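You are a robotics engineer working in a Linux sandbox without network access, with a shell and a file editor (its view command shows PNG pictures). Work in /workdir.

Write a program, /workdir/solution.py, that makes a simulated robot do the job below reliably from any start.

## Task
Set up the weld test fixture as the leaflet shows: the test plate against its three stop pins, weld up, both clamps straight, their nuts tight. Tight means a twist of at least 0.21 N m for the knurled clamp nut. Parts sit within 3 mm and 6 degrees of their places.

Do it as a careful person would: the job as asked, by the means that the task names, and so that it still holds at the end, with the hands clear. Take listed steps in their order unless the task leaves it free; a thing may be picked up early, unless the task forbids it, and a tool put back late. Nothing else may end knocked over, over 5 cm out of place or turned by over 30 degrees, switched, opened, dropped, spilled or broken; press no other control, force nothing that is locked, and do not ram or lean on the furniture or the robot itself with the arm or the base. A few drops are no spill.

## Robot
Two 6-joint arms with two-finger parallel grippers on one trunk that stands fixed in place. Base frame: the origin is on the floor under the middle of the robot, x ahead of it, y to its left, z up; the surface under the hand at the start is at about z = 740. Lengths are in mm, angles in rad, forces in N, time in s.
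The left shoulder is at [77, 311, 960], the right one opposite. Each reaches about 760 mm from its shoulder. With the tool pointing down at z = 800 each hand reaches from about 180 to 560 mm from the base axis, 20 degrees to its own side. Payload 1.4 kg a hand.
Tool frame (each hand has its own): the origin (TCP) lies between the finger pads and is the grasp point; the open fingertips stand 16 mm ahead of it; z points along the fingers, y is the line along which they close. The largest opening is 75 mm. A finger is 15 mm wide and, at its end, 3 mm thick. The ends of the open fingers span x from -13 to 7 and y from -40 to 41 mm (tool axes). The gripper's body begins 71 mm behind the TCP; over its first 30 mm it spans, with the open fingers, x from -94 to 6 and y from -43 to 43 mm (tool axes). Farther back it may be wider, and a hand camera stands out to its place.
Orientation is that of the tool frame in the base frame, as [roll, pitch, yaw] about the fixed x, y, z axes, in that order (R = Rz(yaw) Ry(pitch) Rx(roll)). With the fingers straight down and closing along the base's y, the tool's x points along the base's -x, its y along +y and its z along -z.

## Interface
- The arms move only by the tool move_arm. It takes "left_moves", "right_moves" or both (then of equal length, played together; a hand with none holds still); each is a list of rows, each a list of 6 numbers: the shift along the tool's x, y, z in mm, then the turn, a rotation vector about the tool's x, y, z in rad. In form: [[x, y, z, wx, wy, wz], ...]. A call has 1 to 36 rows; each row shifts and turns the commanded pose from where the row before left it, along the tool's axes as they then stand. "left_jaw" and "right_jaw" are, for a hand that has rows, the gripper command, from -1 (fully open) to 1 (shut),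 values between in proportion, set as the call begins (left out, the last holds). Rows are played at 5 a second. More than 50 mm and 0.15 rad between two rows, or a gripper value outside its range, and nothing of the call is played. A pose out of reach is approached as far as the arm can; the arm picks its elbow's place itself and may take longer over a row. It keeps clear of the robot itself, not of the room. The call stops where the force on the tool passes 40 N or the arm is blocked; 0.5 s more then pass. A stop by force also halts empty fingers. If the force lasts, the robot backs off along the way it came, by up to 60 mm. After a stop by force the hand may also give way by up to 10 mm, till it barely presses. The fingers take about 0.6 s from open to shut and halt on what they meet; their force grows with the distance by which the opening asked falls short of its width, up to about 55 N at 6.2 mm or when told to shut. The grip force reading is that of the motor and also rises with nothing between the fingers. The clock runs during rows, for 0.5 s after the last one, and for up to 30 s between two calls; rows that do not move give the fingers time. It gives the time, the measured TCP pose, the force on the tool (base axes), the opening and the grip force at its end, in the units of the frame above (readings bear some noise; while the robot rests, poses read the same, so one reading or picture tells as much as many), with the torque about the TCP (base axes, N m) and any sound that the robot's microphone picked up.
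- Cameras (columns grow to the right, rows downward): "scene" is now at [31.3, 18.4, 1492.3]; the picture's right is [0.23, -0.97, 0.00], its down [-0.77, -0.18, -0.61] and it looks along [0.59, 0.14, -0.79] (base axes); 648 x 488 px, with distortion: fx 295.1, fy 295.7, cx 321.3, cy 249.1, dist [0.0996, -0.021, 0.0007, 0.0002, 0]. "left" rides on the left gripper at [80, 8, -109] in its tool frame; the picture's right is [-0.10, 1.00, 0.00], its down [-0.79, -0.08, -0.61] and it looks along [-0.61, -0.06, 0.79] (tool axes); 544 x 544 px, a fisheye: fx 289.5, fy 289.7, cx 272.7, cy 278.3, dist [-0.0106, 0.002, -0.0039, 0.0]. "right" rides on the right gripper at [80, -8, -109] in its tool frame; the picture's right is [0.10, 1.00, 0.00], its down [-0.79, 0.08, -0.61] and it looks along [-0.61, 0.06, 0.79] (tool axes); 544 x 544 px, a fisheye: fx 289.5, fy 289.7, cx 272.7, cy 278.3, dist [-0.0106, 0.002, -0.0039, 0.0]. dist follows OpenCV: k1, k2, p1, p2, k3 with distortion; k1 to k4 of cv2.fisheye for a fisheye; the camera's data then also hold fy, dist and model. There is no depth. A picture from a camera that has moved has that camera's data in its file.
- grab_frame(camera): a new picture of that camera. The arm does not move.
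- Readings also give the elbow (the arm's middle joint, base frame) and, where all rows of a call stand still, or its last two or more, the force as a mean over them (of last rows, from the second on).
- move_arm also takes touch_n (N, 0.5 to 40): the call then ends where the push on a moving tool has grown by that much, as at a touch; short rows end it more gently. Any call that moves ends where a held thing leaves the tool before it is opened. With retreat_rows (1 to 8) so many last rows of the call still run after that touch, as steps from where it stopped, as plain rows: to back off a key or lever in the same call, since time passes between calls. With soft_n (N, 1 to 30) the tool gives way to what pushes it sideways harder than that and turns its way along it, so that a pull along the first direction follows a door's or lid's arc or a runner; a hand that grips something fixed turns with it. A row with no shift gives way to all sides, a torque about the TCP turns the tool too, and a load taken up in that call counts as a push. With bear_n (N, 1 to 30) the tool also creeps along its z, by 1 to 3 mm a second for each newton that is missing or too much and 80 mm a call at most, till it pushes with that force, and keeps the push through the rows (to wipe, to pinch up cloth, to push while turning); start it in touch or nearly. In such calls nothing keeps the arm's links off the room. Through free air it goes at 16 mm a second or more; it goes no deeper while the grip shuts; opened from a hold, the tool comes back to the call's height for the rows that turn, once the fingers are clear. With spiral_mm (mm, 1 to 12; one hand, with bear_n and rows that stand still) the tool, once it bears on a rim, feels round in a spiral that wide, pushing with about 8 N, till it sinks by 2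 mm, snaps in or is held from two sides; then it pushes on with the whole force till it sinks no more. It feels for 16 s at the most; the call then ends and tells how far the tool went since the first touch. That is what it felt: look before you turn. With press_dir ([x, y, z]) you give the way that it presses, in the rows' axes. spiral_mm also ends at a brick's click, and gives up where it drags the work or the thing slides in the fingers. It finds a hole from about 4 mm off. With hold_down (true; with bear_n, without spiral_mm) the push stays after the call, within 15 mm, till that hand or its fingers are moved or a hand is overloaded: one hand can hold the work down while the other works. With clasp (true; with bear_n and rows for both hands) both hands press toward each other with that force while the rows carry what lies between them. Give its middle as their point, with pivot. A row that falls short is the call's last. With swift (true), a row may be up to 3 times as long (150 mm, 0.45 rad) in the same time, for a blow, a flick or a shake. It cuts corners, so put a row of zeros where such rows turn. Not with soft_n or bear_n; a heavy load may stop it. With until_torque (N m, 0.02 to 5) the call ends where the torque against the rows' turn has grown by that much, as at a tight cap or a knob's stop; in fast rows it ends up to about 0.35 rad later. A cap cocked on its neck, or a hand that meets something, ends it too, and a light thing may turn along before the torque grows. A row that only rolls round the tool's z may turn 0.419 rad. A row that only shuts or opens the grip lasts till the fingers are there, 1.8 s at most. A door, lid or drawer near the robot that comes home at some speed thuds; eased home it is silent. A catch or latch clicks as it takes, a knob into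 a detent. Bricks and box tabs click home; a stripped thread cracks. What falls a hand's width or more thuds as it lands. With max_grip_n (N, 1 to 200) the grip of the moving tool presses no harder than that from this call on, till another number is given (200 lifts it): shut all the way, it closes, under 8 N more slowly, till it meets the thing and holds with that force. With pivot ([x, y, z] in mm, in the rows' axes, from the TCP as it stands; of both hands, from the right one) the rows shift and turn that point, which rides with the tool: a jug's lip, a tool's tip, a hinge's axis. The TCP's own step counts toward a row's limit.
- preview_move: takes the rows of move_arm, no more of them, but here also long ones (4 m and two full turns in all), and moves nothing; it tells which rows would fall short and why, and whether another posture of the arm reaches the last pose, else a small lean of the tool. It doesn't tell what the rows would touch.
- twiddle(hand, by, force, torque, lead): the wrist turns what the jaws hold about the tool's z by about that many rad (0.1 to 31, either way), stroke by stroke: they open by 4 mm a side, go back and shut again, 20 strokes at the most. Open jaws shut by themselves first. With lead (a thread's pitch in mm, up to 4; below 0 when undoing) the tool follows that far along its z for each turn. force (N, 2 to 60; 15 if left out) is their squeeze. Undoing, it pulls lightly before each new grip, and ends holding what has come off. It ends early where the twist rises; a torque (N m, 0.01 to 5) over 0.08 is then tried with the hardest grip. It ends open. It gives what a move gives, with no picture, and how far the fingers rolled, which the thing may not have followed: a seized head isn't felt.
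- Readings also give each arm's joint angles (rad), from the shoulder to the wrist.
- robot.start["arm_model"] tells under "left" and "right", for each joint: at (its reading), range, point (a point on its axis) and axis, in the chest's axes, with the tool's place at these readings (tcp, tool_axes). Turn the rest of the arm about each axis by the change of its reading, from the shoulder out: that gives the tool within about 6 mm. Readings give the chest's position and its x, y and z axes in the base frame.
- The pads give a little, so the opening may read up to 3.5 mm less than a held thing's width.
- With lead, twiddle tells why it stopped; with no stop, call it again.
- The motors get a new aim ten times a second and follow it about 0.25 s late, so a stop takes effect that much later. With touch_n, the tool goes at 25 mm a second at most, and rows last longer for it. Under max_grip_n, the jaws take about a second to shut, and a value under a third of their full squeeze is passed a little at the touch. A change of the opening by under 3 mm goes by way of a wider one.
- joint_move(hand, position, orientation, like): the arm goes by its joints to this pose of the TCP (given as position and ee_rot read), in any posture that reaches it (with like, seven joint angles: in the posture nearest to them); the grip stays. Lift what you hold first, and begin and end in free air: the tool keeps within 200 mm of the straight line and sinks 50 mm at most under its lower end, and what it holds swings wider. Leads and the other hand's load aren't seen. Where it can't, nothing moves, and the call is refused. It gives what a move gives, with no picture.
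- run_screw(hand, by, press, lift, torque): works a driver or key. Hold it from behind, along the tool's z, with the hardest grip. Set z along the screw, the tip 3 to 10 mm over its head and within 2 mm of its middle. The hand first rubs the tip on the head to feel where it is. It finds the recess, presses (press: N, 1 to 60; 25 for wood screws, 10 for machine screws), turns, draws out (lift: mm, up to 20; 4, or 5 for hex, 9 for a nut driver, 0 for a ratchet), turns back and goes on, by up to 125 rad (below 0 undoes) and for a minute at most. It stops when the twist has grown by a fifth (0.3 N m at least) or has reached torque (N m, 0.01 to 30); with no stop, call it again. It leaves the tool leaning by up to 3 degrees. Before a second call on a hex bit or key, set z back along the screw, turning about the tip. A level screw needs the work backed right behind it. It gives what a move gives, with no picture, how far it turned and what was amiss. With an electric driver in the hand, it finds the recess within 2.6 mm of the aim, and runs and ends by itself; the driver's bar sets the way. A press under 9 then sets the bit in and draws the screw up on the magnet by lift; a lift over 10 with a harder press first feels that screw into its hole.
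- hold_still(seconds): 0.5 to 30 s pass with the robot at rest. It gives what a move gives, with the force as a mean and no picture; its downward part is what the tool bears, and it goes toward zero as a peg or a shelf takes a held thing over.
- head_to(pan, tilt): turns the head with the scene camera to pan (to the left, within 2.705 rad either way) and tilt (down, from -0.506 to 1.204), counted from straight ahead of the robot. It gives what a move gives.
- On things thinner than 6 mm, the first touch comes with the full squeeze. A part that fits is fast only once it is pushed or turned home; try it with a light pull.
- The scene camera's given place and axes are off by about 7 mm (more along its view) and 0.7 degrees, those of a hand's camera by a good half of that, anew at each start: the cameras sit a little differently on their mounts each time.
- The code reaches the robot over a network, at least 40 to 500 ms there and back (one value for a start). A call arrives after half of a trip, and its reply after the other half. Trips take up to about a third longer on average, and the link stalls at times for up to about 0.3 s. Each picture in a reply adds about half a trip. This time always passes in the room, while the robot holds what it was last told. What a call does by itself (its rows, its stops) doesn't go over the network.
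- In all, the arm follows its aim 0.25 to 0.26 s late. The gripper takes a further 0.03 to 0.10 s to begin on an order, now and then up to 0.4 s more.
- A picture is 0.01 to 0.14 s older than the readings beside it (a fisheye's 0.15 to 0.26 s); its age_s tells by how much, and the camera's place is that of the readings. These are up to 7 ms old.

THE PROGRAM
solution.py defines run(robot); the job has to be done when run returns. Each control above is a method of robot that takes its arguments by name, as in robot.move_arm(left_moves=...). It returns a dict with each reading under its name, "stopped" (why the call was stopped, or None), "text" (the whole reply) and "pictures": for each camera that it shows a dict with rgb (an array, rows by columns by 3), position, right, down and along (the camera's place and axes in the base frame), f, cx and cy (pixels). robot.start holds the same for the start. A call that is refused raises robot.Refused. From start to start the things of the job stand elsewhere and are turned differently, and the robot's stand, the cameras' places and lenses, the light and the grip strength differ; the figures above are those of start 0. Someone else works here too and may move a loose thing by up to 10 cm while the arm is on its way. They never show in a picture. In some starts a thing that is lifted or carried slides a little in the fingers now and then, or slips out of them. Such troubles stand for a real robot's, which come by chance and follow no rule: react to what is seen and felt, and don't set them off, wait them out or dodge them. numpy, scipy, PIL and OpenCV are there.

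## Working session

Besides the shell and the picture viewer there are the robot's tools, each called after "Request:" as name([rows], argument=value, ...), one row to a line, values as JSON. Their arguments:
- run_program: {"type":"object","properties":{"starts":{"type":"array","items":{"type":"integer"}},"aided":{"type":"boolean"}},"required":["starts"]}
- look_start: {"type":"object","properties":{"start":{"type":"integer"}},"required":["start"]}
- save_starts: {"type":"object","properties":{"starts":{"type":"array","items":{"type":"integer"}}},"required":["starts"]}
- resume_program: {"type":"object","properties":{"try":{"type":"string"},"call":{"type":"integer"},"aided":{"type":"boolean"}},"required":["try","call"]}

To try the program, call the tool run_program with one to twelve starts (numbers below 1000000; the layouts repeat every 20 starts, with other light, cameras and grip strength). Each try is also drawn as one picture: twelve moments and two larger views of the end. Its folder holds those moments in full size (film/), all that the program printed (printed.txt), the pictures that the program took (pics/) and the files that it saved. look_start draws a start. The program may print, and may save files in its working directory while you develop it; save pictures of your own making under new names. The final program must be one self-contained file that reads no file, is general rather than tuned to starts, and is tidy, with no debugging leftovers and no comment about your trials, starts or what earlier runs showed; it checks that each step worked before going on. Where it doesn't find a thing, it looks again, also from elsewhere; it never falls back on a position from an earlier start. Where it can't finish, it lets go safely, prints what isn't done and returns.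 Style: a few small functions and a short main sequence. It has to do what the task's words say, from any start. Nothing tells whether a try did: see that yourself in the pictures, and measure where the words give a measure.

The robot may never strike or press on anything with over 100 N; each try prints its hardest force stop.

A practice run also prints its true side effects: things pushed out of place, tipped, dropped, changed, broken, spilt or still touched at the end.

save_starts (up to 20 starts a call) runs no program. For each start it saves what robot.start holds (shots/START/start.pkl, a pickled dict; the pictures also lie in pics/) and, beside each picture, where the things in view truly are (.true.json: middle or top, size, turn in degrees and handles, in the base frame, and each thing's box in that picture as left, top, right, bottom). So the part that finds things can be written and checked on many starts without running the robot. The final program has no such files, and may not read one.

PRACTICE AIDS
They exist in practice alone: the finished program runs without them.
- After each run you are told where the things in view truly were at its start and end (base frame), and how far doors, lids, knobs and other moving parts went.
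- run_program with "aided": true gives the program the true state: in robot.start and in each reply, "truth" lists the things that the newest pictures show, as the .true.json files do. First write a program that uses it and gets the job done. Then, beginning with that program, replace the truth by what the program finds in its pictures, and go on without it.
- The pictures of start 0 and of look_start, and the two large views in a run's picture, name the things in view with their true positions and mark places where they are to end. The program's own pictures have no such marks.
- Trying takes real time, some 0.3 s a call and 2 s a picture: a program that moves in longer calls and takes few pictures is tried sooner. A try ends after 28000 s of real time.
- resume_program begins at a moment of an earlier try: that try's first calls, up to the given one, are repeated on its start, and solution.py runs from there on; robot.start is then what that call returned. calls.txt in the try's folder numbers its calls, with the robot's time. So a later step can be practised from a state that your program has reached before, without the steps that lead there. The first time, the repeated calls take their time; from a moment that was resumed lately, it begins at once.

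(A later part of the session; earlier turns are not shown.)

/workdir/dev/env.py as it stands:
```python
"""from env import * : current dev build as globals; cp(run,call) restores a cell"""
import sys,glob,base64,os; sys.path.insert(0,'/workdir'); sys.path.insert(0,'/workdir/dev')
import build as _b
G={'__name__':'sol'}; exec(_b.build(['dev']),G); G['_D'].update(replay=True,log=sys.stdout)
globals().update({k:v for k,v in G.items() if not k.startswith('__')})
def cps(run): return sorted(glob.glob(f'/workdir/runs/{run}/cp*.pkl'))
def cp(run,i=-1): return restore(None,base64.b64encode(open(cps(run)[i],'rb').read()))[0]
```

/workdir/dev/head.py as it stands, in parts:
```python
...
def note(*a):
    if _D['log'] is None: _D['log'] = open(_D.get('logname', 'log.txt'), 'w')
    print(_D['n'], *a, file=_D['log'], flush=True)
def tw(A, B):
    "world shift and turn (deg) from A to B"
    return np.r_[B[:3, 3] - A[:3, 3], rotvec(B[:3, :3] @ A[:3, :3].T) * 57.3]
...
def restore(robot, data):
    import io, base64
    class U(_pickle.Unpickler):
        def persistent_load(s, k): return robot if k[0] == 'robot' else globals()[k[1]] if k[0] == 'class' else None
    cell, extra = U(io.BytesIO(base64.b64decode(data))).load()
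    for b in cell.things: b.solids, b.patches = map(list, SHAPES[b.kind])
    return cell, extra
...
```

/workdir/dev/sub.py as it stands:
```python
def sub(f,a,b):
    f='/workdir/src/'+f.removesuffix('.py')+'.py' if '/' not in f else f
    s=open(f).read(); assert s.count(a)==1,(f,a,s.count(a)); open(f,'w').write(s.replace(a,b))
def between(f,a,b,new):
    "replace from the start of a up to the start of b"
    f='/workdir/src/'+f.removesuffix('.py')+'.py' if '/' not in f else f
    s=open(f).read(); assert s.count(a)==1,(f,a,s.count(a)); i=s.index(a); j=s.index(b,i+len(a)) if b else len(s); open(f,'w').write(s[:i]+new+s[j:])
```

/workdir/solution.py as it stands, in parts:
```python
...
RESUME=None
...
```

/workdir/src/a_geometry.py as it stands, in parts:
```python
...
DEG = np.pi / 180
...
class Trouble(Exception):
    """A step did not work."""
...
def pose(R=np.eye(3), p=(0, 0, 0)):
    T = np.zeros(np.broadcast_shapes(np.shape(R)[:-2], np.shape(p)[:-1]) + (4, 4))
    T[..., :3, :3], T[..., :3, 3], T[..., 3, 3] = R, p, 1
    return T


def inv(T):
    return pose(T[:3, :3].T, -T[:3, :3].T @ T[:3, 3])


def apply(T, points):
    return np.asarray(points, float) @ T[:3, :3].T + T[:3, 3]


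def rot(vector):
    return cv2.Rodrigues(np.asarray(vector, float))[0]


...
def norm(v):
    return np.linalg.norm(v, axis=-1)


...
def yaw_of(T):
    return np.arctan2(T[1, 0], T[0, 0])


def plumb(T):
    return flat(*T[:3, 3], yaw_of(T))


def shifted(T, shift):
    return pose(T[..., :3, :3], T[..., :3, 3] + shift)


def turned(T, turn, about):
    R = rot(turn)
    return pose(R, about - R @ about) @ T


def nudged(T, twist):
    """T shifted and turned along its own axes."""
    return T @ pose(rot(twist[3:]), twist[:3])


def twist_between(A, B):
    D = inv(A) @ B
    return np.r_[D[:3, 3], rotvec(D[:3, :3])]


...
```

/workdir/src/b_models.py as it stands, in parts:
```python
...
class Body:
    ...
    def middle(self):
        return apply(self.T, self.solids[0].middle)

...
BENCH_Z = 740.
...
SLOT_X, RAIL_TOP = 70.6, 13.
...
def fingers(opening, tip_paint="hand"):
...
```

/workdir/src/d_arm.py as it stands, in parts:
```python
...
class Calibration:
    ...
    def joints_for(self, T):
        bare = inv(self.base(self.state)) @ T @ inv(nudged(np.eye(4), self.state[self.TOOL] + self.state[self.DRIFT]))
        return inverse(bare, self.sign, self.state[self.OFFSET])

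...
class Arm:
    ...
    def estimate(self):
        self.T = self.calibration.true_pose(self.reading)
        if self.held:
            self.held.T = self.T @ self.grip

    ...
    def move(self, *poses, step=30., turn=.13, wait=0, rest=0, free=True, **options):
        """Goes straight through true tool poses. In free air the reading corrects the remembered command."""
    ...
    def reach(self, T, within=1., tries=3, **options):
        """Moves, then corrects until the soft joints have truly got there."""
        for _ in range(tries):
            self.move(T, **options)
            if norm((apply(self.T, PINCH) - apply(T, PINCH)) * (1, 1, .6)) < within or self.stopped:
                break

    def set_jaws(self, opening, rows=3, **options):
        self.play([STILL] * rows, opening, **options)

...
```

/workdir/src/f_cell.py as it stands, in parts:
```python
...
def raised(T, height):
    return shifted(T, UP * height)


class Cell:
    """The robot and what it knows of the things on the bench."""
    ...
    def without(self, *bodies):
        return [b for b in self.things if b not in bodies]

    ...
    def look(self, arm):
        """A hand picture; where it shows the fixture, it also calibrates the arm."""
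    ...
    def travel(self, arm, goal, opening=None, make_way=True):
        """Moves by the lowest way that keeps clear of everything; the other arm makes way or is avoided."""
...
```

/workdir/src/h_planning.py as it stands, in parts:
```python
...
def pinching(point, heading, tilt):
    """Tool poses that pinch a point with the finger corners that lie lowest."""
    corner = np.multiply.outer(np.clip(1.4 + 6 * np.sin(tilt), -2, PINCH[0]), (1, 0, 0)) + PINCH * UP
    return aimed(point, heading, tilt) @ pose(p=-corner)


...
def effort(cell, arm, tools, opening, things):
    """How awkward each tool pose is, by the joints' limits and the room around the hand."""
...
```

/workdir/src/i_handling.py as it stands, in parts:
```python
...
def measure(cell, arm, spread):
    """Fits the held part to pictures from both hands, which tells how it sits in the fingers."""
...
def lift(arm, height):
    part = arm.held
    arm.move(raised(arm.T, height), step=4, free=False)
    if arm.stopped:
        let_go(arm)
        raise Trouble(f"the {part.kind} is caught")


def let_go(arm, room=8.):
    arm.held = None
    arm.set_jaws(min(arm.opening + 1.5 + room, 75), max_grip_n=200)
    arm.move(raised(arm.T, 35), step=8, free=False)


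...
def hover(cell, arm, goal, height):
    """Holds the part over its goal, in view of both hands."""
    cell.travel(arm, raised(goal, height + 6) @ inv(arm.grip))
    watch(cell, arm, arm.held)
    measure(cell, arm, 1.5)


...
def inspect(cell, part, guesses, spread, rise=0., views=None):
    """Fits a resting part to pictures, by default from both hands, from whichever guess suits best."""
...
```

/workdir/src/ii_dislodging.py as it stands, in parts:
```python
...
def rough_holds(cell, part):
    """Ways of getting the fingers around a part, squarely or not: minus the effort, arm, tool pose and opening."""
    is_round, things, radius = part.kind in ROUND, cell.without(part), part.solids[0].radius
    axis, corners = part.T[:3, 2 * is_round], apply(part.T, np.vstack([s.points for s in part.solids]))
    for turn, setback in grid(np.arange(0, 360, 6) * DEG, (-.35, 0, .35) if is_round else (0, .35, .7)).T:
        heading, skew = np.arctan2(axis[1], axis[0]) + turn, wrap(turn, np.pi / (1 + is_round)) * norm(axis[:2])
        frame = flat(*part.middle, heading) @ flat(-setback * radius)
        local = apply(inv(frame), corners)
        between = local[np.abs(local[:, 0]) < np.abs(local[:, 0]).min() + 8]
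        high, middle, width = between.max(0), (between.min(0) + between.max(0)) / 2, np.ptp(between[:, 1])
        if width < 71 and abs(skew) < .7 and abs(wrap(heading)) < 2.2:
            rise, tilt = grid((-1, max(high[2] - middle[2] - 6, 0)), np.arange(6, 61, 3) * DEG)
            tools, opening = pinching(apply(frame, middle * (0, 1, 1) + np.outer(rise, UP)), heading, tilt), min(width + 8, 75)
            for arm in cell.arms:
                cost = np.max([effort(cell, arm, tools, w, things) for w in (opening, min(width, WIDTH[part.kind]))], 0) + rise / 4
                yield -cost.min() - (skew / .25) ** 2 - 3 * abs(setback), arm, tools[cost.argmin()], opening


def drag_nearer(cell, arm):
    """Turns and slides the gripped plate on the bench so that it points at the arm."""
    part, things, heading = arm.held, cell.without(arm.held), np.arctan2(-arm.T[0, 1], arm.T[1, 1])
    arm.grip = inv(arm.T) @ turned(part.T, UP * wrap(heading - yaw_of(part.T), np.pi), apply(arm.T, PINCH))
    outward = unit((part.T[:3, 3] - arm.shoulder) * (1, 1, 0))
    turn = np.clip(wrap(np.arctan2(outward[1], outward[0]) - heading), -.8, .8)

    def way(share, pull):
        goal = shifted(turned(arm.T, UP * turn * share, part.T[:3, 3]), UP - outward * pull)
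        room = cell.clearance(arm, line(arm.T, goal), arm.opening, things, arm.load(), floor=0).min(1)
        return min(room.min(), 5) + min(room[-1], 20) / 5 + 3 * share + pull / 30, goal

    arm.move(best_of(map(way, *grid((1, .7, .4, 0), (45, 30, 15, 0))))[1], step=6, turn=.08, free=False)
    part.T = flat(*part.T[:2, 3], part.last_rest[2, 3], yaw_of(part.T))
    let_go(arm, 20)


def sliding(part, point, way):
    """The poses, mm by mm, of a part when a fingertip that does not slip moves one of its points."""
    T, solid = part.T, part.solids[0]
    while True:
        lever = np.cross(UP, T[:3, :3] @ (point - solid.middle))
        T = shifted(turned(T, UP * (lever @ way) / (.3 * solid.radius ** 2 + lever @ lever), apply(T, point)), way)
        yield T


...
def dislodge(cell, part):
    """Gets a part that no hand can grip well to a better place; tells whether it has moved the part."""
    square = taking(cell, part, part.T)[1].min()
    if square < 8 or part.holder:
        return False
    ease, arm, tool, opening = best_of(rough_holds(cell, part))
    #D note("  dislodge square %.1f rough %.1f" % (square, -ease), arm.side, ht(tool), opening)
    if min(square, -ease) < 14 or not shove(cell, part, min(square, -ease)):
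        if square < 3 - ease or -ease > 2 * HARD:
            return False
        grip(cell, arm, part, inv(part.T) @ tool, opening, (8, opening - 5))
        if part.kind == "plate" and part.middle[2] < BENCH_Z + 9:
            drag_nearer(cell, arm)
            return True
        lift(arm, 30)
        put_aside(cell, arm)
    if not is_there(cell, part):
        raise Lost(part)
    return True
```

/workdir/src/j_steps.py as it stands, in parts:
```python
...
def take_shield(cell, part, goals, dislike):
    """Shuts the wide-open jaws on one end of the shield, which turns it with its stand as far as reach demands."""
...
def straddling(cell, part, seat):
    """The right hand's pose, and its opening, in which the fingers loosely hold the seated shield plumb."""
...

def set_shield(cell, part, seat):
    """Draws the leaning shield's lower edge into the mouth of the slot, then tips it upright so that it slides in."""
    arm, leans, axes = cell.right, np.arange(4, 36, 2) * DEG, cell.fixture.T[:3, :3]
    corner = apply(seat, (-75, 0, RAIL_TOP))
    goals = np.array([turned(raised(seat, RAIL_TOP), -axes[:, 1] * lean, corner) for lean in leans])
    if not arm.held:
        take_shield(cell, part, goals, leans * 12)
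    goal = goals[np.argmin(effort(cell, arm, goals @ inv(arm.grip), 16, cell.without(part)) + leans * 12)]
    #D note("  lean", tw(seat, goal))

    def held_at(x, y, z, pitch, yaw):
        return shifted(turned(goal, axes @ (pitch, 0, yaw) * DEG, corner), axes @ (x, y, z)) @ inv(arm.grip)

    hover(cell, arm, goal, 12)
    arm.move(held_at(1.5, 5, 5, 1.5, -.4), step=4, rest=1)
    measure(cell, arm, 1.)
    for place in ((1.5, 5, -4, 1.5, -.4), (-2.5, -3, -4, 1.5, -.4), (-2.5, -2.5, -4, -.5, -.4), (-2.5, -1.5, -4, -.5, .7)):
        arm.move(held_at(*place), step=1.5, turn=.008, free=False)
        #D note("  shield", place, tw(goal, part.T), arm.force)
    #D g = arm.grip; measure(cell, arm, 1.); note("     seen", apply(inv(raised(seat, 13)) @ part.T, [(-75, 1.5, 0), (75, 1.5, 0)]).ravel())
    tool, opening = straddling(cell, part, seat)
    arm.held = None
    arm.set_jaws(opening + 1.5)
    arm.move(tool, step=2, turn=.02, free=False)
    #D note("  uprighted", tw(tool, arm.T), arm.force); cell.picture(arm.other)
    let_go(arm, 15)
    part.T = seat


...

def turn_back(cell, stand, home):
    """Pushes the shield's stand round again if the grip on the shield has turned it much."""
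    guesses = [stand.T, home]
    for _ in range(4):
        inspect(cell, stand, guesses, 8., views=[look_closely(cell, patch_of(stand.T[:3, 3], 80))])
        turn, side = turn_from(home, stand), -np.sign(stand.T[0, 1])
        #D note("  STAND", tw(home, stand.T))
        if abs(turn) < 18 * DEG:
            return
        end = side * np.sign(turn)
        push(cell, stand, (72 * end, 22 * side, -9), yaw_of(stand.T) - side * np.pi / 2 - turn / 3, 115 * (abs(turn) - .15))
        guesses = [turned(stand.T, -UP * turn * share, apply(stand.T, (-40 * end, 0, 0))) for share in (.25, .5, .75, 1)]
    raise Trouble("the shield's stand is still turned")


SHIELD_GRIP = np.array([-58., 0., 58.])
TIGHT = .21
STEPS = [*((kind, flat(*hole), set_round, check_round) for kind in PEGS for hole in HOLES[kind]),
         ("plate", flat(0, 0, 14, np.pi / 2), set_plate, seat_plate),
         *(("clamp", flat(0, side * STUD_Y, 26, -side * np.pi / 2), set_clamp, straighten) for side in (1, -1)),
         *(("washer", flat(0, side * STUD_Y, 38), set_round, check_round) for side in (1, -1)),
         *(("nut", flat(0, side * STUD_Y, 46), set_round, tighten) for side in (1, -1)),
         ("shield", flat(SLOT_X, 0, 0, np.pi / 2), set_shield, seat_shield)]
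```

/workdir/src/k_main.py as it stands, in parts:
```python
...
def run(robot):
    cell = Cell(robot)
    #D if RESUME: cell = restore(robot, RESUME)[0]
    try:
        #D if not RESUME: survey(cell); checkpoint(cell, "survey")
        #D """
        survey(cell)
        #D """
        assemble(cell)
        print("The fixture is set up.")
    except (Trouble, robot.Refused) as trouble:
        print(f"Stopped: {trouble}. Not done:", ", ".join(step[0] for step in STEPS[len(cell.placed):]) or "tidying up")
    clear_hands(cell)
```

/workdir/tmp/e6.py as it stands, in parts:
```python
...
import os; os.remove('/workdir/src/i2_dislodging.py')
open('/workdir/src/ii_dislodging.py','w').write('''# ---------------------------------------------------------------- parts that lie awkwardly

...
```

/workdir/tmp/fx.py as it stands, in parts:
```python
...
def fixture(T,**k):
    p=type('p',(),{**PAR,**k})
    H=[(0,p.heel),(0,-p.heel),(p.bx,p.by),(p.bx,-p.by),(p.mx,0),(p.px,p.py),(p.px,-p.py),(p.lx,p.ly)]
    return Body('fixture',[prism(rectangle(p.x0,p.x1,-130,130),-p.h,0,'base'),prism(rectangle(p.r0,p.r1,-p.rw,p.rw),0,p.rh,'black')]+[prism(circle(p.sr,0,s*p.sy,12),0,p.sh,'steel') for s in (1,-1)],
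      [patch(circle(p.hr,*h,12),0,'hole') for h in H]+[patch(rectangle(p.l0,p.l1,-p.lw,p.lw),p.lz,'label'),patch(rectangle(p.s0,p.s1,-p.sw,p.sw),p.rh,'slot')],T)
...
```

```bash
cd /workdir && cat lg; ls runs | tr '\n' ' '; for r in runs/012_start*; do echo "== $r"; grep -h -E "shield plan|  lean|straddle" $r/log.txt | cut -c1-170 | head -4; done
```

```text
#!/bin/bash
# lg RUN from to [extra grep -v patterns]
awk -v a=$2 -v b=$3 '$1+0>=a && $1+0<=b' runs/$1/log.txt | grep -v -E "${4:-travel|watch| look|find nut|MOVED nut|presence|short|CHECKP}" | cut -c1-170
002_start1 003_start0 004_start0 004_start13 004_start2 004_start9 005_start2 006_start0 006_start2 006_start9 007_start0 008_start0 008_start13 008_start2 008_start9 009_start0 009_start13 009_start2 009_start9 010_start1 010_start15 010_start19 010_start3 010_start4 010_start5 010_start6 010_start7 011_start10 011_start11 011_start12 011_start14 011_start16 011_start17 011_start18 011_start21 011_start22 011_start23 011_start29 011_start8 012_start24 012_start25 012_start28 012_start30 012_start31 012_start32 012_start34 012_start35 012_start36 012_start37 012_start38 012_start43 == runs/012_start24
800   shield plan 2.920988808480768 3.891359506348632 turn -14.999999999999998 [ 626 -353  806] h63 t66 [623 -57 832] h85 t67
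813   lean [  0.    0.   13.    0.1 -12.   -0. ]
829   straddle 2.064730184118142 [636 -57 825] h83 t74
838   straddle 2.06937582203833 [636 -57 825] h83 t74
== runs/012_start25
== runs/012_start28
817   shield plan 5.9768002048559765 3.7515954604120774 turn 27.0 [ 631 -194  806] h-52 t54 [623 -48 832] h82 t55
830   lean [ -0.   -0.   13.    0.1 -12.   -0. ]
847   straddle 2.017300323336343 [636 -47 825] h84 t71
856   straddle 2.0146264451595535 [636 -47 825] h84 t71
== runs/012_start30
841   shield plan 3.3975265857772827 3.807054963617855 turn 17.0 [ 639 -231  806] h-59 t51 [632 -53 832] h81 t52
854   lean [ -0.   -0.   13.    0.1 -12.   -0. ]
872   straddle 1.8555423104688344 [645 -53 825] h84 t71
881   straddle 1.8554252090600258 [645 -53 825] h84 t71
== runs/012_start31
770   shield plan 2.3454977875267446 4.420587885654118 turn 13.0 [ 631 -210  806] h-55 t63 [633 -53 831] h83 t64
783   lean [ -0.   0.  13.  -0. -14.  -0.]
802   straddle 2.3948275523177425 [649 -53 825] h80 t71
834   shield plan 38.27512280352665 4.06420822799893 turn -43.0 [752 -46 798] h47 t75 [635 -53 832] h87 t75
== runs/012_start32
722   shield plan 3.0586892545749924 4.160909885699684 turn 14.999999999999998 [ 630 -227  806] h-60 t54 [628 -39 831] h81 t55
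735   lean [ -0.   -0.   13.    0.2 -14.   -0. ]
753   straddle 2.223506029516059 [643 -38 825] h83 t74
762   straddle 2.2123080514060898 [643 -38 825] h83 t71
== runs/012_start34
== runs/012_start35
836   shield plan 7.931049830880796 2.9837167458816487 turn -31.0 [ 683 -320  806] h64 t75 [636 -63 833] h89 t75
849   lean [ 0.  0. 13.  0. -6. -0.]
865   straddle 1.915567143439635 [642 -63 825] h86 t77
== runs/012_start36
== runs/012_start37
805   shield plan 3.4348612475896405 3.1568003293187945 turn -17.0 [ 627 -360  806] h62 t72 [617 -67 832] h87 t72
818   lean [-0.   0.  13.  -0.1 -8.   0. ]
834   straddle 1.9103316656421063 [626 -67 825] h84 t74
861   shield plan 2.015329481177771 3.159770660547493 turn -13.0 [642 -72 829] h80 t72 [617 -67 832] h87 t72
== runs/012_start38
== runs/012_start43
793   shield plan 2.5855783095132336 2.6349671164869193 turn -11.0 [ 631 -296  806] h71 t72 [627  -6 833] h89 t72
807   lean [ 0.   0.  13.   0.1 -6.  -0. ]
823   straddle 1.544921705533664 [634  -5 825] h87 t77
832   straddle 1.5377047580798884 [634  -5 825] h87 t74
```

```bash
cd /workdir && cat build.py; cat dev/head.py; ls runs/012_start31 | head -40
```

```text
"""build.py final | dev [extra.py] [resume RUNDIR CALL]"""
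import sys,glob,re,base64
src=''.join(open(f).read() for f in sorted(glob.glob('/workdir/src/*.py')))
a=sys.argv[1:]
def build(a):
    if a[0]=='final': return re.sub(r'^ *#D .*\n','',src,flags=re.M)
    s=re.sub(r'^( *)#D ',r'\1',src,flags=re.M)+'\n\n'+open('/workdir/dev/head.py').read()+'\nRESUME=None\n'
    if 'resume' in a:
        i=a.index('resume'); d=glob.glob(f'/workdir/runs/{a[i+1]}*')[0]
        s+=f'RESUME={base64.b64encode(open(f"{d}/cp{int(a[i+2]):04d}.pkl","rb").read())!r}\n_D["n"]=_D["n0"]={int(a[i+2])}\n'
    for f in a:
        if f.endswith('.py'): s+='\n'+open(f).read()
    return s+'''
_run=run
def run(robot):
    try: _run(_Rec(robot))
    except Exception: note(_tb.format_exc()); print('CRASH', _tb.format_exc()[-300:])
'''
if __name__=='__main__': open('/workdir/solution.py','w').write(build(a))
# ---- development harness
import pickle as _pickle, time as _time, os as _os, traceback as _tb
np.set_printoptions(suppress=True, precision=1, linewidth=200)
U6 = np.array([1, 1, 1, 57.3, 57.3, 57.3])
_D = dict(n=0, log=None, cell=None)
def note(*a):
    if _D['log'] is None: _D['log'] = open(_D.get('logname', 'log.txt'), 'w')
    print(_D['n'], *a, file=_D['log'], flush=True)
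def tw(A, B):
    "world shift and turn (deg) from A to B"
    return np.r_[B[:3, 3] - A[:3, 3], rotvec(B[:3, :3] @ A[:3, :3].T) * 57.3]
def fitted(fit, views, bodies, of_camera): pass
def inject(robot, name, k): pass
class _Rec:
    def __init__(s, robot):
        s.r, s.start, s.Refused, s.f = robot, robot.start, robot.Refused, open('replies.pkl', 'wb')
        s.dump('start', {}, robot.start)
    def dump(s, name, k, reply):
        if isinstance(reply, dict):
            reply = dict(reply, pictures={c: dict(p, rgb=None) for c, p in reply.get('pictures', {}).items()})
        _pickle.dump((name, k, reply), s.f); s.f.flush()
    def __getattr__(s, name):
        def call(**k):
            _D['n'] += 1
            try: reply = inject(s.r, name, k) or getattr(s.r, name)(**k)
            except s.Refused as e:
                s.dump(name, k, str(e)); note('REFUSED', name, e); raise
            s.dump(name, k, reply)
            if reply.get('stopped'): note('STOPPED', reply['stopped'])
            for l in reply.get('text', '').split('\n'):
                if 'sound' in l.lower() or 'heard' in l.lower(): note('SOUND', l)
            return reply
        return call
class _P(_pickle.Pickler):
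    def persistent_id(s, o):
        if type(o).__name__ in ('_Rec', 'Replay'): return ('robot',)
        if isinstance(o, type) and globals().get(o.__name__) is o and o.__name__ != 'Rotation': return ('class', o.__name__)
        if isinstance(o, Solid): return ('solid',)
def checkpoint(cell, tag, **extra):
    note('CHECKPOINT', tag)
    if not _D.get('replay'):
        with open('cp%04d.pkl' % _D['n'], 'wb') as f: _P(f).dump((cell, extra))
def restore(robot, data):
    import io, base64
    class U(_pickle.Unpickler):
        def persistent_load(s, k): return robot if k[0] == 'robot' else globals()[k[1]] if k[0] == 'class' else None
    cell, extra = U(io.BytesIO(base64.b64decode(data))).load()
    for b in cell.things: b.solids, b.patches = map(list, SHAPES[b.kind])
    return cell, extra
def ht(T):
    "pinch point, heading and tilt of a tool pose"
    return '%s h%.0f t%.0f' % (apply(T, PINCH).round().astype(int), np.arctan2(T[1, 2], T[0, 2]) * 57.3, np.arccos(-.99999 * T[2, 2]) * 57.3)
TEST = False
calls.txt
cp0056.pkl
cp0083.pkl
cp0109.pkl
cp0145.pkl
cp0175.pkl
cp0203.pkl
cp0230.pkl
cp0259.pkl
cp0287.pkl
cp0381.pkl
cp0445.pkl
cp0506.pkl
cp0542.pkl
cp0570.pkl
cp0672.pkl
cp0770.pkl
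film
film.png
log.txt
pics
printed.txt
replies.pkl
solution.py
```

```bash
cd /workdir && for r in 31:770:860 37:805:900 35:836:900 24:800:900; do IFS=: read a b c <<< "$r"; echo "== $a"; ./lg 012_start$a $b $c 'travel|watch| look|find|presence|short|CHECKP|refit' | head -24; done
```

```text
== 31
770   after clamp [ 1.   0.   0.   0.   0.  -1.1]
770   RESULT nut [ 0.2 -0.1 -0.4 -0.  -0.  -0. ]
770 STEP shield [70.6  0.   0. ]
770   shield plan 2.3454977875267446 4.420587885654118 turn 13.0 [ 631 -210  806] h-55 t63 [633 -53 831] h83 t64
781   at grasp [ 2.7  0.8  3.1  0.2 -0.7  0. ] [-0.9 -0.1  0.7]
782   closed [ 5.3  2.   2.9  0.5 -1.4 -0. ] [-2.2 -2.8  0.4] 2.3
783   lean [ -0.   0.  13.  -0. -14.  -0.]
791   measure shield 1.5 0 0 0.70/66 [ 0.2  0.2 -2.9 -1.1  0.5  0. ]
795   measure shield 1.0 0 0 0.67/63 [-0.2 -0.4  0.2 -0.2  0.2 -0.1]
796   shield (1.5, 5, -4, 1.5, -0.4) [ 8.7  4.3  1.9  1.4 -0.9 -0.9] [-0.1  0.3  2.7]
797   shield (-2.5, -3, -4, 1.5, -0.4) [ 8.8 -3.3 -0.5  1.  -1.8 -0.7] [10.2  0.3 -1.2]
798   shield (-2.5, -2.5, -4, -0.5, -0.4) [ 8.  -4.  -2.3 -1.  -1.9 -0.7] [ 2.  -0.4  0.6]
799   shield (-2.5, -1.5, -4, -0.5, 0.7) [ 7.3 -4.  -2.2 -1.2 -1.8 -0.2] [-3.4 -1.1  0.2]
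802   measure shield 1.0 0 0 0.72/52 [ 0.6 -0.6 -0.9  0.1 -0.1 -0.1]
802      seen [-79.7  -9.6  -2.7  70.3 -10.3  -5.5]
802   straddle 2.3948275523177425 [649 -53 825] h80 t71
804   uprighted [ 1.8  0.6  2.5  0.1 -0.5 -0.1] [-3.6 -0.4  0.1]
811 TROUBLE the shield is not where it was ['do_step', 'seat_shield', 'lean_of', 'inspect']
834   pin down shield 0.50 [725.1   7.7 740.5] [-100.    -0.8    1.1]
834   FOUND [762.6   8.  740.1] [-100.    -0.8    1.1]
834   shield plan 38.27512280352665 4.06420822799893 turn -43.0 [752 -46 798] h47 t75 [635 -53 832] h87 t75
834 TROUBLE the shield cannot be gripped as it lies ['do_step', 'set_shield', 'take_shield']
856   pin down shield 0.49 [725.    7.7 740.5] [-100.    -0.6    1.2]
856   FOUND [762.5   7.9 740.1] [-100.    -0.6    1.2]
== 37
805   after clamp [ 0.7  0.  -0.   0.   0.  -0.3]
805   RESULT nut [ 0.3 -0.  -0.6  0.  -0.  -0. ]
805 STEP shield [70.6  0.   0. ]
805   shield plan 3.4348612475896405 3.1568003293187945 turn -17.0 [ 627 -360  806] h62 t72 [617 -67 832] h87 t72
816   at grasp [ 1.5  0.5  1.   0.1 -0.2 -0.2] [-4.3  3.3  0.5]
817   closed [ 3.9 -1.4  0.9 -0.5 -1.6 -0.2] [ 5.8 -2.2 -0.5] 2.3
818   lean [-0.   0.  13.  -0.1 -8.   0. ]
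823   measure shield 1.5 0 0 0.70/70 [-0.2 -6.5  0.  -0.3  0.2  0.3]
827   measure shield 1.0 0 0 0.65/61 [-0.1  2.2 -0.1  0.2  0.  -0. ]
828   shield (1.5, 5, -4, 1.5, -0.4) [ 5.3  7.   2.8  1.9 -0.4 -0.2] [-5.8  0.6  2.8]
829   shield (-2.5, -3, -4, 1.5, -0.4) [ 1.9  2.   4.9  2.6 -1.3  0.3] [ 8.5  1.7 -0.5]
830   shield (-2.5, -2.5, -4, -0.5, -0.4) [ 1.6  0.3  1.6  0.6 -1.  -0.1] [ 6.8 -0.7  1.1]
831   shield (-2.5, -1.5, -4, -0.5, 0.7) [ 0.7  1.4  0.8  0.1 -0.9  1. ] [-7.9  0.   2.3]
834   measure shield 1.0 0 0 0.65/62 [ 0.1 -2.1  0.7  0.1  0.1  0. ]
834      seen [-75.5  -1.7   0.8  74.5   0.7   1.2]
834   straddle 1.9103316656421063 [626 -67 825] h84 t74
836   uprighted [ 0.8  1.6  0.7  0.4 -0.4  0. ] [ 0.1  0.  -0.7]
843 TROUBLE the shield is not where it was ['do_step', 'seat_shield', 'lean_of', 'inspect']
861   pin down shield 0.57 [620.1 -17.3 780.1] [-97.   -5.2  23.9]
861   FOUND [656.5 -15.4 771.1] [-97.   -5.2  23.9]
861   shield plan 2.015329481177771 3.159770660547493 turn -13.0 [642 -72 829] h80 t72 [617 -67 832] h87 t72
861 TROUBLE the shield cannot be gripped as it lies ['do_step', 'set_shield', 'take_shield']
883   pin down shield 0.21 [598.3 -29.2 796.5] [-95.3   4.5  30.1]
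883   FOUND [634.  -30.9 785.2] [-95.3   4.5  30.1]
== 35
836   after clamp [ 0.9  0.3 -0.   0.   0.   4. ]
836   RESULT nut [ 0.3 -0.1 -0.5  0.  -0.  -0. ]
836 STEP shield [70.6  0.   0. ]
836   shield plan 7.931049830880796 2.9837167458816487 turn -31.0 [ 683 -320  806] h64 t75 [636 -63 833] h89 t75
847   at grasp [ 0.2  0.9 -1.4 -0.2  0.   0.2] [ 5.7 -2.  -1.5]
848   closed [ 2.  -0.7  1.4 -0.4 -0.8  0. ] [ 7.3 -2.6 -1.2] 2.6
849   lean [ 0.  0. 13.  0. -6. -0.]
854   measure shield 1.5 0 0 0.64/62 [ 0.9  2.2 -2.1 -1.  -0.  -0.3]
858   measure shield 1.0 0 0 0.63/45 [ 0.4  0.7 -2.  -0.  -0.   0.1]
858   measure shield 3 5 -0.2 0.73/67 [-1.7  1.7 -0.8  0.4 -1.2  1.2]
859   shield (1.5, 5, -4, 1.5, -0.4) [ 0.9  4.3 -2.   1.2  0.1 -0.2] [-11.3   0.3   0.5]
860   shield (-2.5, -3, -4, 1.5, -0.4) [ 0.2 -1.7 -1.2  1.5 -1.4  0.1] [15.   2.6 -3.7]
861   shield (-2.5, -2.5, -4, -0.5, -0.4) [-2.7 -1.6 -2.  -0.1 -0.7  0.2] [ 7.7  0.9 -1.3]
862   shield (-2.5, -1.5, -4, -0.5, 0.7) [-2.  -0.5 -3.7 -0.6 -1.   0.7] [ 6.7 -0.5 -0.3]
865   measure shield 1.0 0 0 0.73/55 [-0.3 -2.   0.2 -0.   0.3  0.1]
865      seen [-75.5   1.8  -1.5  74.5   4.   -3.2]
865   straddle 1.915567143439635 [642 -63 825] h86 t77
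867   uprighted [-2.2 -0.5 -0.9 -0.2 -0.4  0.3] [-12.2   0.6   2.5]
874   ends [-78.    1.1  10.9  71.3  -1.   -3.2] [-0.  -3.4  3.8 -5.4 -3.7 -0.7]
874 TROUBLE the shield cannot be pushed into place ['do_step', 'seat_shield', 'push']
886   ends [-76.9  -0.1  13.1  72.5  -1.3  -0.7] [ 0.7 -2.2  6.2 -5.3 -5.1 -0.2]
886 TROUBLE the shield cannot be pushed into place ['do_step', 'seat_shield', 'push']
== 24
800   after clamp [-0.1 -0.6 -0.   0.   0.   0.1]
800   RESULT nut [ 0.1 -0.2 -0.6  0.  -0.  -0. ]
800 STEP shield [70.6  0.   0. ]
800   shield plan 2.920988808480768 3.891359506348632 turn -14.999999999999998 [ 626 -353  806] h63 t66 [623 -57 832] h85 t67
811   at grasp [-1.8  0.8 -1.   0.5 -0.6  0.4] [-2.6  1.   0.3]
812   closed [ 1.3 -0.8 -0.3 -0.2 -1.2  0.3] [ 4.  -2.2  0.5] 2.3
813   lean [  0.    0.   13.    0.1 -12.   -0. ]
818   measure shield 1.5 0 0 0.77/71 [ 0.1 -7.7  0.4 -0.6  0.2 -0.2]
822   measure shield 1.0 0 0 0.59/52 [-0.1 -0.   0.  -0.   0.1 -0. ]
822   measure shield 3 0 0 0.70/62 [ 2.4 -0.  -1.8 -0.1 -2.2 -0.6]
823   shield (1.5, 5, -4, 1.5, -0.4) [ 1.2  2.2 -2.8  1.3 -0.8 -0.4] [-6.2  0.3  0.2]
824   shield (-2.5, -3, -4, 1.5, -0.4) [ 0.7 -4.5 -2.7  1.5 -1.9  0. ] [ 8.6  2.7 -2. ]
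825   shield (-2.5, -2.5, -4, -0.5, -0.4) [-1.2 -3.4 -1.6 -0.3 -1.5 -0. ] [-3.5  0.  -0.6]
826   shield (-2.5, -1.5, -4, -0.5, 0.7) [-0.6 -1.8 -1.1 -0.3 -1.9  0.9] [5.8 1.5 0.5]
829   measure shield 1.0 0 0 0.76/47 [-0.3  0.5  0.2  0.3  0.1  0.1]
829      seen [-75.9  -1.5  -1.5  74.1   1.3  -1.6]
829   straddle 2.064730184118142 [636 -57 825] h83 t74
831   uprighted [-2.9 -2.1 -0.   0.2 -0.3  0.2] [ 5.4  0.1 -0.4]
838   ends [-75.3  -0.7  -2.8  74.7  -1.   -2.6] [ 0.9 -0.3 -2.7  0.1 -5.2 -0.1]
838   straddle 2.06937582203833 [636 -57 825] h83 t74
849   ends [-75.1   0.4  -2.6  74.9   1.   -2.5] [-0.7 -0.1 -2.6  0.  -0.4  0.2]
854   ends [-75.3  -0.3  -2.9  74.7  -0.4  -2.9] [ 0.3 -0.3 -2.9  0.1 -4.6 -0. ]
854   straddle 2.0649103578443335 [636 -57 825] h83 t74
864   ends [-75.2   0.   -2.3  74.8   0.1  -2.4] [-0.  -0.3 -2.3 -0.  -1.1  0. ]
```

```bash
cd /workdir && export OMP_NUM_THREADS=1 OPENBLAS_NUM_THREADS=1 && cat > tmp/t6.py <<'E'
import sys; sys.path.insert(0,'/workdir/dev')
from env import *
np.set_printoptions(precision=2)
import glob
for r in sorted(glob.glob('runs/01[02]_*')):
    run=r[5:]
    if not cps(run): continue
    try: cell=cp(run)
    except Exception as e: print(run,e); continue
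    seat=cell.fixture.T@STEPS[-1][1]; axes=cell.fixture.T[:3,:3]; corner=apply(seat,(-75,0,13))
    out=[]
    for lean in (0,4,8,12):
        goal=turned(raised(seat,13),-axes[:,1]*lean*DEG,corner)
        tilts=np.arange(30,84,3); tools=goal@pinching(SHIELD_GRIP,0,tilts*DEG)
        q,sp=cell.right.calibration.joints_for(tools); i=sp.argmax()
        out.append('%d: t%d %.2f'%(lean,tilts[i],sp[i]))
        if lean==4: q4=q[i]
    print(run,'fx %.0f %.0f yaw %.1f'%(*cell.fixture.T[:2,3],yaw_of(cell.fixture.T)/DEG),' | '.join(out),q4, cell.right.calibration.state[3:5])
E
python3 tmp/t6.py
```

```text
010_start1 fx 560 96 yaw -0.4 0: t81 -1.80 | 4: t81 -1.00 | 8: t81 -0.18 | 12: t81 0.12 [ 0.3   1.6   0.26  0.32  0.37 -0.59] [-0.05 -0.02]
010_start15 fx 568 4 yaw -0.2 0: t81 -0.08 | 4: t78 0.09 | 8: t72 0.21 | 12: t66 0.34 [ 0.15  1.34  0.63  0.55  0.3  -1.1 ] [ 0.03 -0.01]
010_start19 fx 608 58 yaw -0.2 0: t81 -3.78 | 4: t81 -2.86 | 8: t81 -1.96 | 12: t81 -1.11 [ 0.2   1.59  0.25  0.4   0.27 -0.78] [0.03 0.  ]
010_start3 fx 553 39 yaw 1.5 0: t81 0.09 | 4: t75 0.17 | 8: t72 0.26 | 12: t66 0.38 [ 0.24  1.31  0.71  0.37  0.38 -0.84] [ 0.05 -0.01]
010_start4 fx 557 -13 yaw 0.1 0: t81 -0.54 | 4: t81 -0.00 | 8: t75 0.11 | 12: t66 0.28 [ 0.12  1.38  0.62  0.5   0.19 -0.93] [-0.03  0.03]
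010_start5 fx 577 108 yaw 0.6 0: t81 -0.10 | 4: t81 0.14 | 8: t78 0.20 | 12: t72 0.30 [ 0.29  1.39  0.68  0.02  0.34 -0.56] [0.01 0.01]
010_start6 fx 569 11 yaw 0.5 0: t81 -1.15 | 4: t81 -0.13 | 8: t78 0.09 | 12: t72 0.20 [ 0.13  1.49  0.41  0.62  0.22 -0.91] [-0.04  0.  ]
010_start7 fx 567 14 yaw -0.4 0: t81 -0.01 | 4: t75 0.10 | 8: t66 0.24 | 12: t60 0.39 [ 0.14  1.3   0.68  0.59  0.29 -1.12] [0.08 0.03]
012_start24 fx 564 0 yaw 0.5 0: t81 -0.68 | 4: t81 -0.00 | 8: t75 0.10 | 12: t66 0.24 [ 0.12  1.41  0.58  0.49  0.19 -0.91] [-0.02  0.03]
012_start25 fx 546 102 yaw 0.3 0: t81 -0.22 | 4: t81 0.10 | 8: t78 0.20 | 12: t72 0.27 [ 0.3   1.41  0.64  0.03  0.34 -0.55] [0.02 0.01]
012_start28 fx 564 10 yaw 0.3 0: t81 0.02 | 4: t75 0.08 | 8: t69 0.23 | 12: t60 0.36 [ 0.14  1.34  0.62  0.63  0.31 -1.09] [0.04 0.  ]
012_start30 fx 573 5 yaw 0.4 0: t81 0.01 | 4: t75 0.08 | 8: t69 0.23 | 12: t60 0.37 [ 0.14  1.33  0.62  0.66  0.3  -1.06] [0.04 0.01]
012_start31 fx 577 5 yaw -0.2 0: t81 -1.27 | 4: t81 -0.26 | 8: t81 0.06 | 12: t72 0.20 [ 0.14  1.55  0.28  0.67  0.24 -0.94] [-0.03 -0.02]
012_start32 fx 570 18 yaw 0.9 0: t81 -0.69 | 4: t81 0.00 | 8: t75 0.11 | 12: t66 0.28 [ 0.11  1.4   0.58  0.54  0.19 -0.97] [-0.02  0.03]
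012_start35 fx 571 -5 yaw 0.3 0: t81 0.02 | 4: t78 0.10 | 8: t72 0.21 | 12: t63 0.36 [ 0.15  1.32  0.69  0.49  0.29 -1.08] [ 0.02 -0.01]
012_start36 fx 573 13 yaw 0.2 0: t81 -0.08 | 4: t78 0.09 | 8: t72 0.20 | 12: t63 0.34 [ 0.14  1.35  0.63  0.57  0.28 -1.01] [ 0.02 -0.  ]
012_start37 fx 555 -8 yaw -0.4 0: t81 -0.05 | 4: t78 0.09 | 8: t72 0.20 | 12: t63 0.36 [ 0.14  1.34  0.65  0.56  0.28 -1.05] [ 0.03 -0.01]
012_start38 fx 565 11 yaw 0.1 0: t81 -0.16 | 4: t78 0.05 | 8: t72 0.17 | 12: t63 0.31 [ 0.13  1.37  0.59  0.58  0.24 -1.07] [0.01 0.03]
012_start43 fx 562 51 yaw 0.9 0: t81 0.10 | 4: t78 0.15 | 8: t72 0.26 | 12: t66 0.38 [ 0.23  1.3   0.77  0.23  0.34 -0.76] [ 0.05 -0.01]
```

```bash
cd /workdir && export OMP_NUM_THREADS=1 OPENBLAS_NUM_THREADS=1 && cp -r src old/src_012b && python3 - <<'E'
import sys; sys.path.insert(0,'dev')
from sub import *
# plate: shove only
between('ii_dislodging','def drag_nearer','def sliding','')
sub('ii_dislodging','''        if part.kind == "plate" and part.middle[2] < BENCH_Z + 9:
            drag_nearer(cell, arm)
            return True
''','')
sub('ii_dislodging','(-.35, 0, .35) if is_round else (0, .35, .7)).T','(-.35, 0, .35) if is_round else (0, .25)).T')
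between('j_steps','def set_shield','def turn_back','''def lodge(cell, arm, goal):
    """Feels the leaning shield's lower edge into the slot's mouth, right corner first; tells whether the slot holds it."""
    part, axes, corner = arm.held, cell.fixture.T[:3, :3], apply(goal, SHIELD_ENDS[0])
    landing, aim = np.array([4., 7.]), np.array([4., 7., 5.])

    def go(step=(0, 0), pitch=4., yaw=-.7, press=3.):
        lag = reached() - aim
        aim[:] += (*step, np.clip(lag[2] - press - .3 * max(lag[0], 0), -2, 0))
        arm.move(shifted(turned(goal, axes @ (pitch, 0, yaw) * DEG, corner), axes @ aim) @ inv(arm.grip), step=2, turn=.01, free=False)
        #D note("  lodge", aim, pitch, yaw, "->", reached(), tw(goal, part.T)[3:], arm.force)

    def reached():
        return (apply(part.T, SHIELD_ENDS[0]) - corner) @ axes

    go(press=-np.inf)
    measure(cell, arm, 1.)
    for _ in range(5):  # down onto the rail behind the slot
        go(.6 * (landing - reached()[:2]))
    for _ in range(12):  # back until the slot's near wall stops it
        if -4 < reached()[0] < aim[0] + 9:
            go((-2, 0))
    if abs(reached()[0]) > 4:
        return False
    go((6, 0))
    go()
    go((0, -5 - aim[1]))  # along to the slot's end
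    for pitch, yaw in ((3, 0), (2, -.7), (1.5, 1), (.5, -.7), (0, 1), (0, 0)):
        go((0, .4), pitch, yaw)
    #D g = arm.grip; measure(cell, arm, 1.); note("     seen", apply(inv(goal) @ part.T, [(-75, 0, 0), (75, 0, 0)]).ravel()); arm.grip = g; arm.estimate()
    return abs(reached()[0]) < 4


def set_shield(cell, part, seat):
    """Lodges the shield in the slot, leaning as far as reach demands, and tips it upright between the loosened fingers."""
    arm, leans = cell.right, np.arange(4, 36, 2) * DEG
    goals = np.array([raised(seat, RAIL_TOP) @ pose(rot((-lean, 0, 0))) for lean in leans])
    if not arm.held:
        take_shield(cell, part, goals, leans * 12)
    goal = goals[np.argmin(effort(cell, arm, goals @ inv(arm.grip), 16, cell.without(part)) + leans * 12)]
    #D note("  lean", tw(seat, goal))
    hover(cell, arm, goal, 12)
    if lodge(cell, arm, goal):
        lodged, (tool, opening), arm.held = arm.T, straddling(cell, part, seat), None
        arm.move(lodged, step=2, free=False)
        arm.set_jaws(opening + 2)
        arm.move(tool, step=2, turn=.02, free=False)
        #D note("  uprighted", tw(tool, arm.T), arm.force)
        with contextlib.suppress(Lost):
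            if sighted(cell, part, seat)[0][:, 2].min() < RAIL_TOP / 2:
                return
        arm.move(lodged, step=2, turn=.02, free=False)
        arm.held = part
        arm.set_jaws(0)
    lift(arm, 25)
    raise Trouble("the shield has missed its slot")


def sighted(cell, part, seat):
    """Looks how the shield stands in or on the rail: where its lower corners are, and how it leans."""
    stances = [(0, 0, 0), (0, RAIL_TOP, 0), (3, 6.3, -.085), (-3, 6.3, .085)]
    inspect(cell, part, [nudged(seat, np.array([x, 0, z, lean, pitch, 0])) for x, z, pitch in stances for lean in (-.04, .04)], 2., 2.)
    #D note("  ends", apply(inv(seat) @ part.T, SHIELD_ENDS).ravel(), tw(seat, part.T))
    return apply(inv(seat) @ part.T, SHIELD_ENDS), twist_between(seat, part.T)[3]


def seat_shield(cell, part, seat):
    """With the fingers astride it, slides the shield along while an end rides on the rail, and stands it plumb."""
    arm, (astride, opening) = cell.right, straddling(cell, part, seat)
    tool = astride if norm(arm.T[:3, 3] - astride[:3, 3]) < 15 else None
    for attempt in range(16):
        ends, lean = sighted(cell, part, seat)
        riding = ends[:, 2].max() > 3
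        if not riding and abs(lean) < (2.5 if tool is None else 1) * DEG + .0004 * attempt ** 2:
            if tool is None:
                return
            tool = let_go(arm, 18)
        elif tool is None:
            tool = astride
            cell.travel(arm, raised(tool, 25), opening + 20)
            cell.look(arm)
            arm.reach(tool, step=5)
            arm.set_jaws(opening + 2)
        elif riding:
            slide = seat[:3, 0] * np.sign(ends[0, 2] - ends[1, 2]) * (abs(ends[:, 0].mean()) + 4)
            arm.move(shifted(tool, slide), step=1.5, wait=3, opening=1.5, free=False)
            #D note("  slid", slide, tw(tool, arm.T), arm.opening, arm.force)
            arm.move(tool, step=3, wait=3, opening=opening + 4, free=False)
        else:
            tool = shifted(tool, seat[:3, 1] * np.clip(50 * lean, -2.5, 2.5))
            arm.move(tool, step=1, free=False)
    raise Trouble("the shield does not sit in its slot")


''')
sub('j_steps','SHIELD_GRIP = np.array([-58., 0., 58.])','SHIELD_GRIP, SHIELD_ENDS = np.array([-58., 0., 58.]), np.array([(-75., 0, 0), (75., 0, 0)])')
E
python3 build.py dev resume 012_start31 770; sed -n 768,772p runs/012_start31/calls.txt | cut -c1-150
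```

```text
768 1783.7 s grab_frame
769 1784.2 s grab_frame
770 1784.6 s grab_frame
771 1786.3 s move_arm
772 1790.6 s move_arm
```

Request:
resume_program(try="012_start31", call=770)

```text
start 31: the program ran to its end; ended at 1785 s after 0 calls; force stops 0; side effects: none; picture: runs/015_start31/film.png
truly, at the start (base frame, mm): rest button middle [391.0, 328.0, 763.0], turned -54.0 degrees; rest button middle [415.0, 294.0, 763.0], turned -54.0 degrees; rest button middle [440.0, 260.0, 763.0], turned -54.0 degrees; stop pin middle [464.0, 226.0, 767.0], turned -54.0 degrees; stop pin middle [431.0, 358.0, 767.0], turned -54.0 degrees; stop pin middle [456.0, 323.0, 767.0], turned -54.0 degrees; heel post middle [480.0, 289.0, 769.0], turned -54.0 degrees; heel post middle [505.0, 255.0, 769.0], turned -54.0 degrees; welded test plate middle [597.0, 265.0, 747.0], turned -104.0 degrees; strap clamp middle [381.0, -175.0, 746.0], turned -60.0 degrees; thick washer middle [494.0, -332.0, 744.0], turned -60.0 degrees; strap clamp middle [461.0, -163.0, 746.0], turned -73.0 degrees; thick washer middle [577.0, -310.0, 744.0], turned -90.0 degrees; spark shield middle [656.0, -260.0, 785.0], turned -68.0 degrees; knurled clamp nut middle [439.0, -309.0, 750.0], turned 17.0 degrees; knurled clamp nut middle [545.0, -371.0, 750.0], turned 16.0 degrees
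truly, at the end (base frame, mm): rest button middle [557.0, -40.0, 763.0], turned -102.0 degrees; rest button middle [578.0, 0.0, 763.0], turned -66.0 degrees; rest button middle [557.0, 40.0, 763.0], turned -53.0 degrees; stop pin middle [599.0, -26.0, 767.0], turned -76.0 degrees; stop pin middle [599.0, 26.0, 768.0], turned -50.0 degrees; stop pin middle [547.0, 62.0, 767.0], turned -67.0 degrees; heel post middle [566.0, -106.0, 769.0], turned -42.0 degrees; heel post middle [566.0, 106.0, 769.0], turned -102.0 degrees; welded test plate middle [567.0, -1.0, 783.0], turned 88.0 degrees; strap clamp middle [567.0, -79.0, 794.0], turned -92.0 degrees; thick washer middle [566.0, 78.0, 804.0], turned -19.0 degrees; strap clamp middle [567.0, 80.0, 794.0], turned 90.0 degrees; thick washer middle [566.0, -77.0, 804.0], turned -67.0 degrees; spark shield middle [656.0, -260.0, 785.0], turned -68.0 degrees; knurled clamp nut middle [566.0, 78.0, 818.0], turned 13.0 degrees; knurled clamp nut middle [566.0, -78.0, 818.0], turned 3.0 degrees
CRASH                                    ~~~^^^^^^^^^^^^^^^
  File "solution.py", line 597, in __init__
    self.given_mount = self.mount = inv(self.reading) @ View(robot.start["pictures"][side]).T
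                                                             ~~~~~~~~~~~~~~~~~~~~~~~^^^^^^
KeyError: 'left'
```

```bash
cd /workdir && python3 - <<'E'
import sys; sys.path.insert(0,'dev')
from sub import *
sub('k_main','''    cell = Cell(robot)
    #D if RESUME: cell = restore(robot, RESUME)[0]
''','''    #D cell = restore(robot, RESUME)[0] if RESUME else Cell(robot); """
    cell = Cell(robot)
    #D """
''')
E
python3 build.py dev resume 012_start31 770
```

```text
(no output)
```

Request:
resume_program(try="012_start31", call=770)

```text
start 31: the program ran to its end; ended at 1980 s after 114 calls; force stops 0; side effects: none; picture: runs/016_start31/film.png
truly, at the start (base frame, mm): rest button middle [391.0, 328.0, 763.0], turned -54.0 degrees; rest button middle [415.0, 294.0, 763.0], turned -54.0 degrees; rest button middle [440.0, 260.0, 763.0], turned -54.0 degrees; stop pin middle [464.0, 226.0, 767.0], turned -54.0 degrees; stop pin middle [431.0, 358.0, 767.0], turned -54.0 degrees; stop pin middle [456.0, 323.0, 767.0], turned -54.0 degrees; heel post middle [480.0, 289.0, 769.0], turned -54.0 degrees; heel post middle [505.0, 255.0, 769.0], turned -54.0 degrees; welded test plate middle [597.0, 265.0, 747.0], turned -104.0 degrees; strap clamp middle [381.0, -175.0, 746.0], turned -60.0 degrees; thick washer middle [494.0, -332.0, 744.0], turned -60.0 degrees; strap clamp middle [461.0, -163.0, 746.0], turned -73.0 degrees; thick washer middle [577.0, -310.0, 744.0], turned -90.0 degrees; spark shield middle [656.0, -260.0, 785.0], turned -68.0 degrees; knurled clamp nut middle [439.0, -309.0, 750.0], turned 17.0 degrees; knurled clamp nut middle [545.0, -371.0, 750.0], turned 16.0 degrees
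truly, at the end (base frame, mm): rest button middle [557.0, -40.0, 763.0], turned -102.0 degrees; rest button middle [557.0, 40.0, 763.0], turned -53.0 degrees; stop pin middle [599.0, -26.0, 767.0], turned -76.0 degrees; stop pin middle [599.0, 26.0, 768.0], turned -50.0 degrees; stop pin middle [547.0, 62.0, 767.0], turned -67.0 degrees; heel post middle [566.0, -106.0, 769.0], turned -42.0 degrees; heel post middle [566.0, 106.0, 769.0], turned -102.0 degrees; welded test plate middle [567.0, -1.0, 783.0], turned 88.0 degrees; strap clamp middle [567.0, -79.0, 794.0], turned -92.0 degrees; thick washer middle [566.0, 78.0, 804.0], turned -19.0 degrees; strap clamp middle [567.0, 80.0, 794.0], turned 90.0 degrees; thick washer middle [566.0, -77.0, 804.0], turned -67.0 degrees; spark shield middle [356.0, 8.0, 741.0], turned 73.0 degrees; knurled clamp nut middle [566.0, 78.0, 818.0], turned 13.0 degrees; knurled clamp nut middle [566.0, -78.0, 818.0], turned 3.0 degrees; pin rack middle [448.0, 292.0, 751.0], turned -54.0 degrees
Trying again: the shield has missed its slot.
Trying again: the shield has missed its slot.
Trying again: the shield has missed its slot.
Trying again: the shield has missed its slot.
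Trying again: the shield has missed its slot.
Stopped: the shield could not be set. Not done: shield
```

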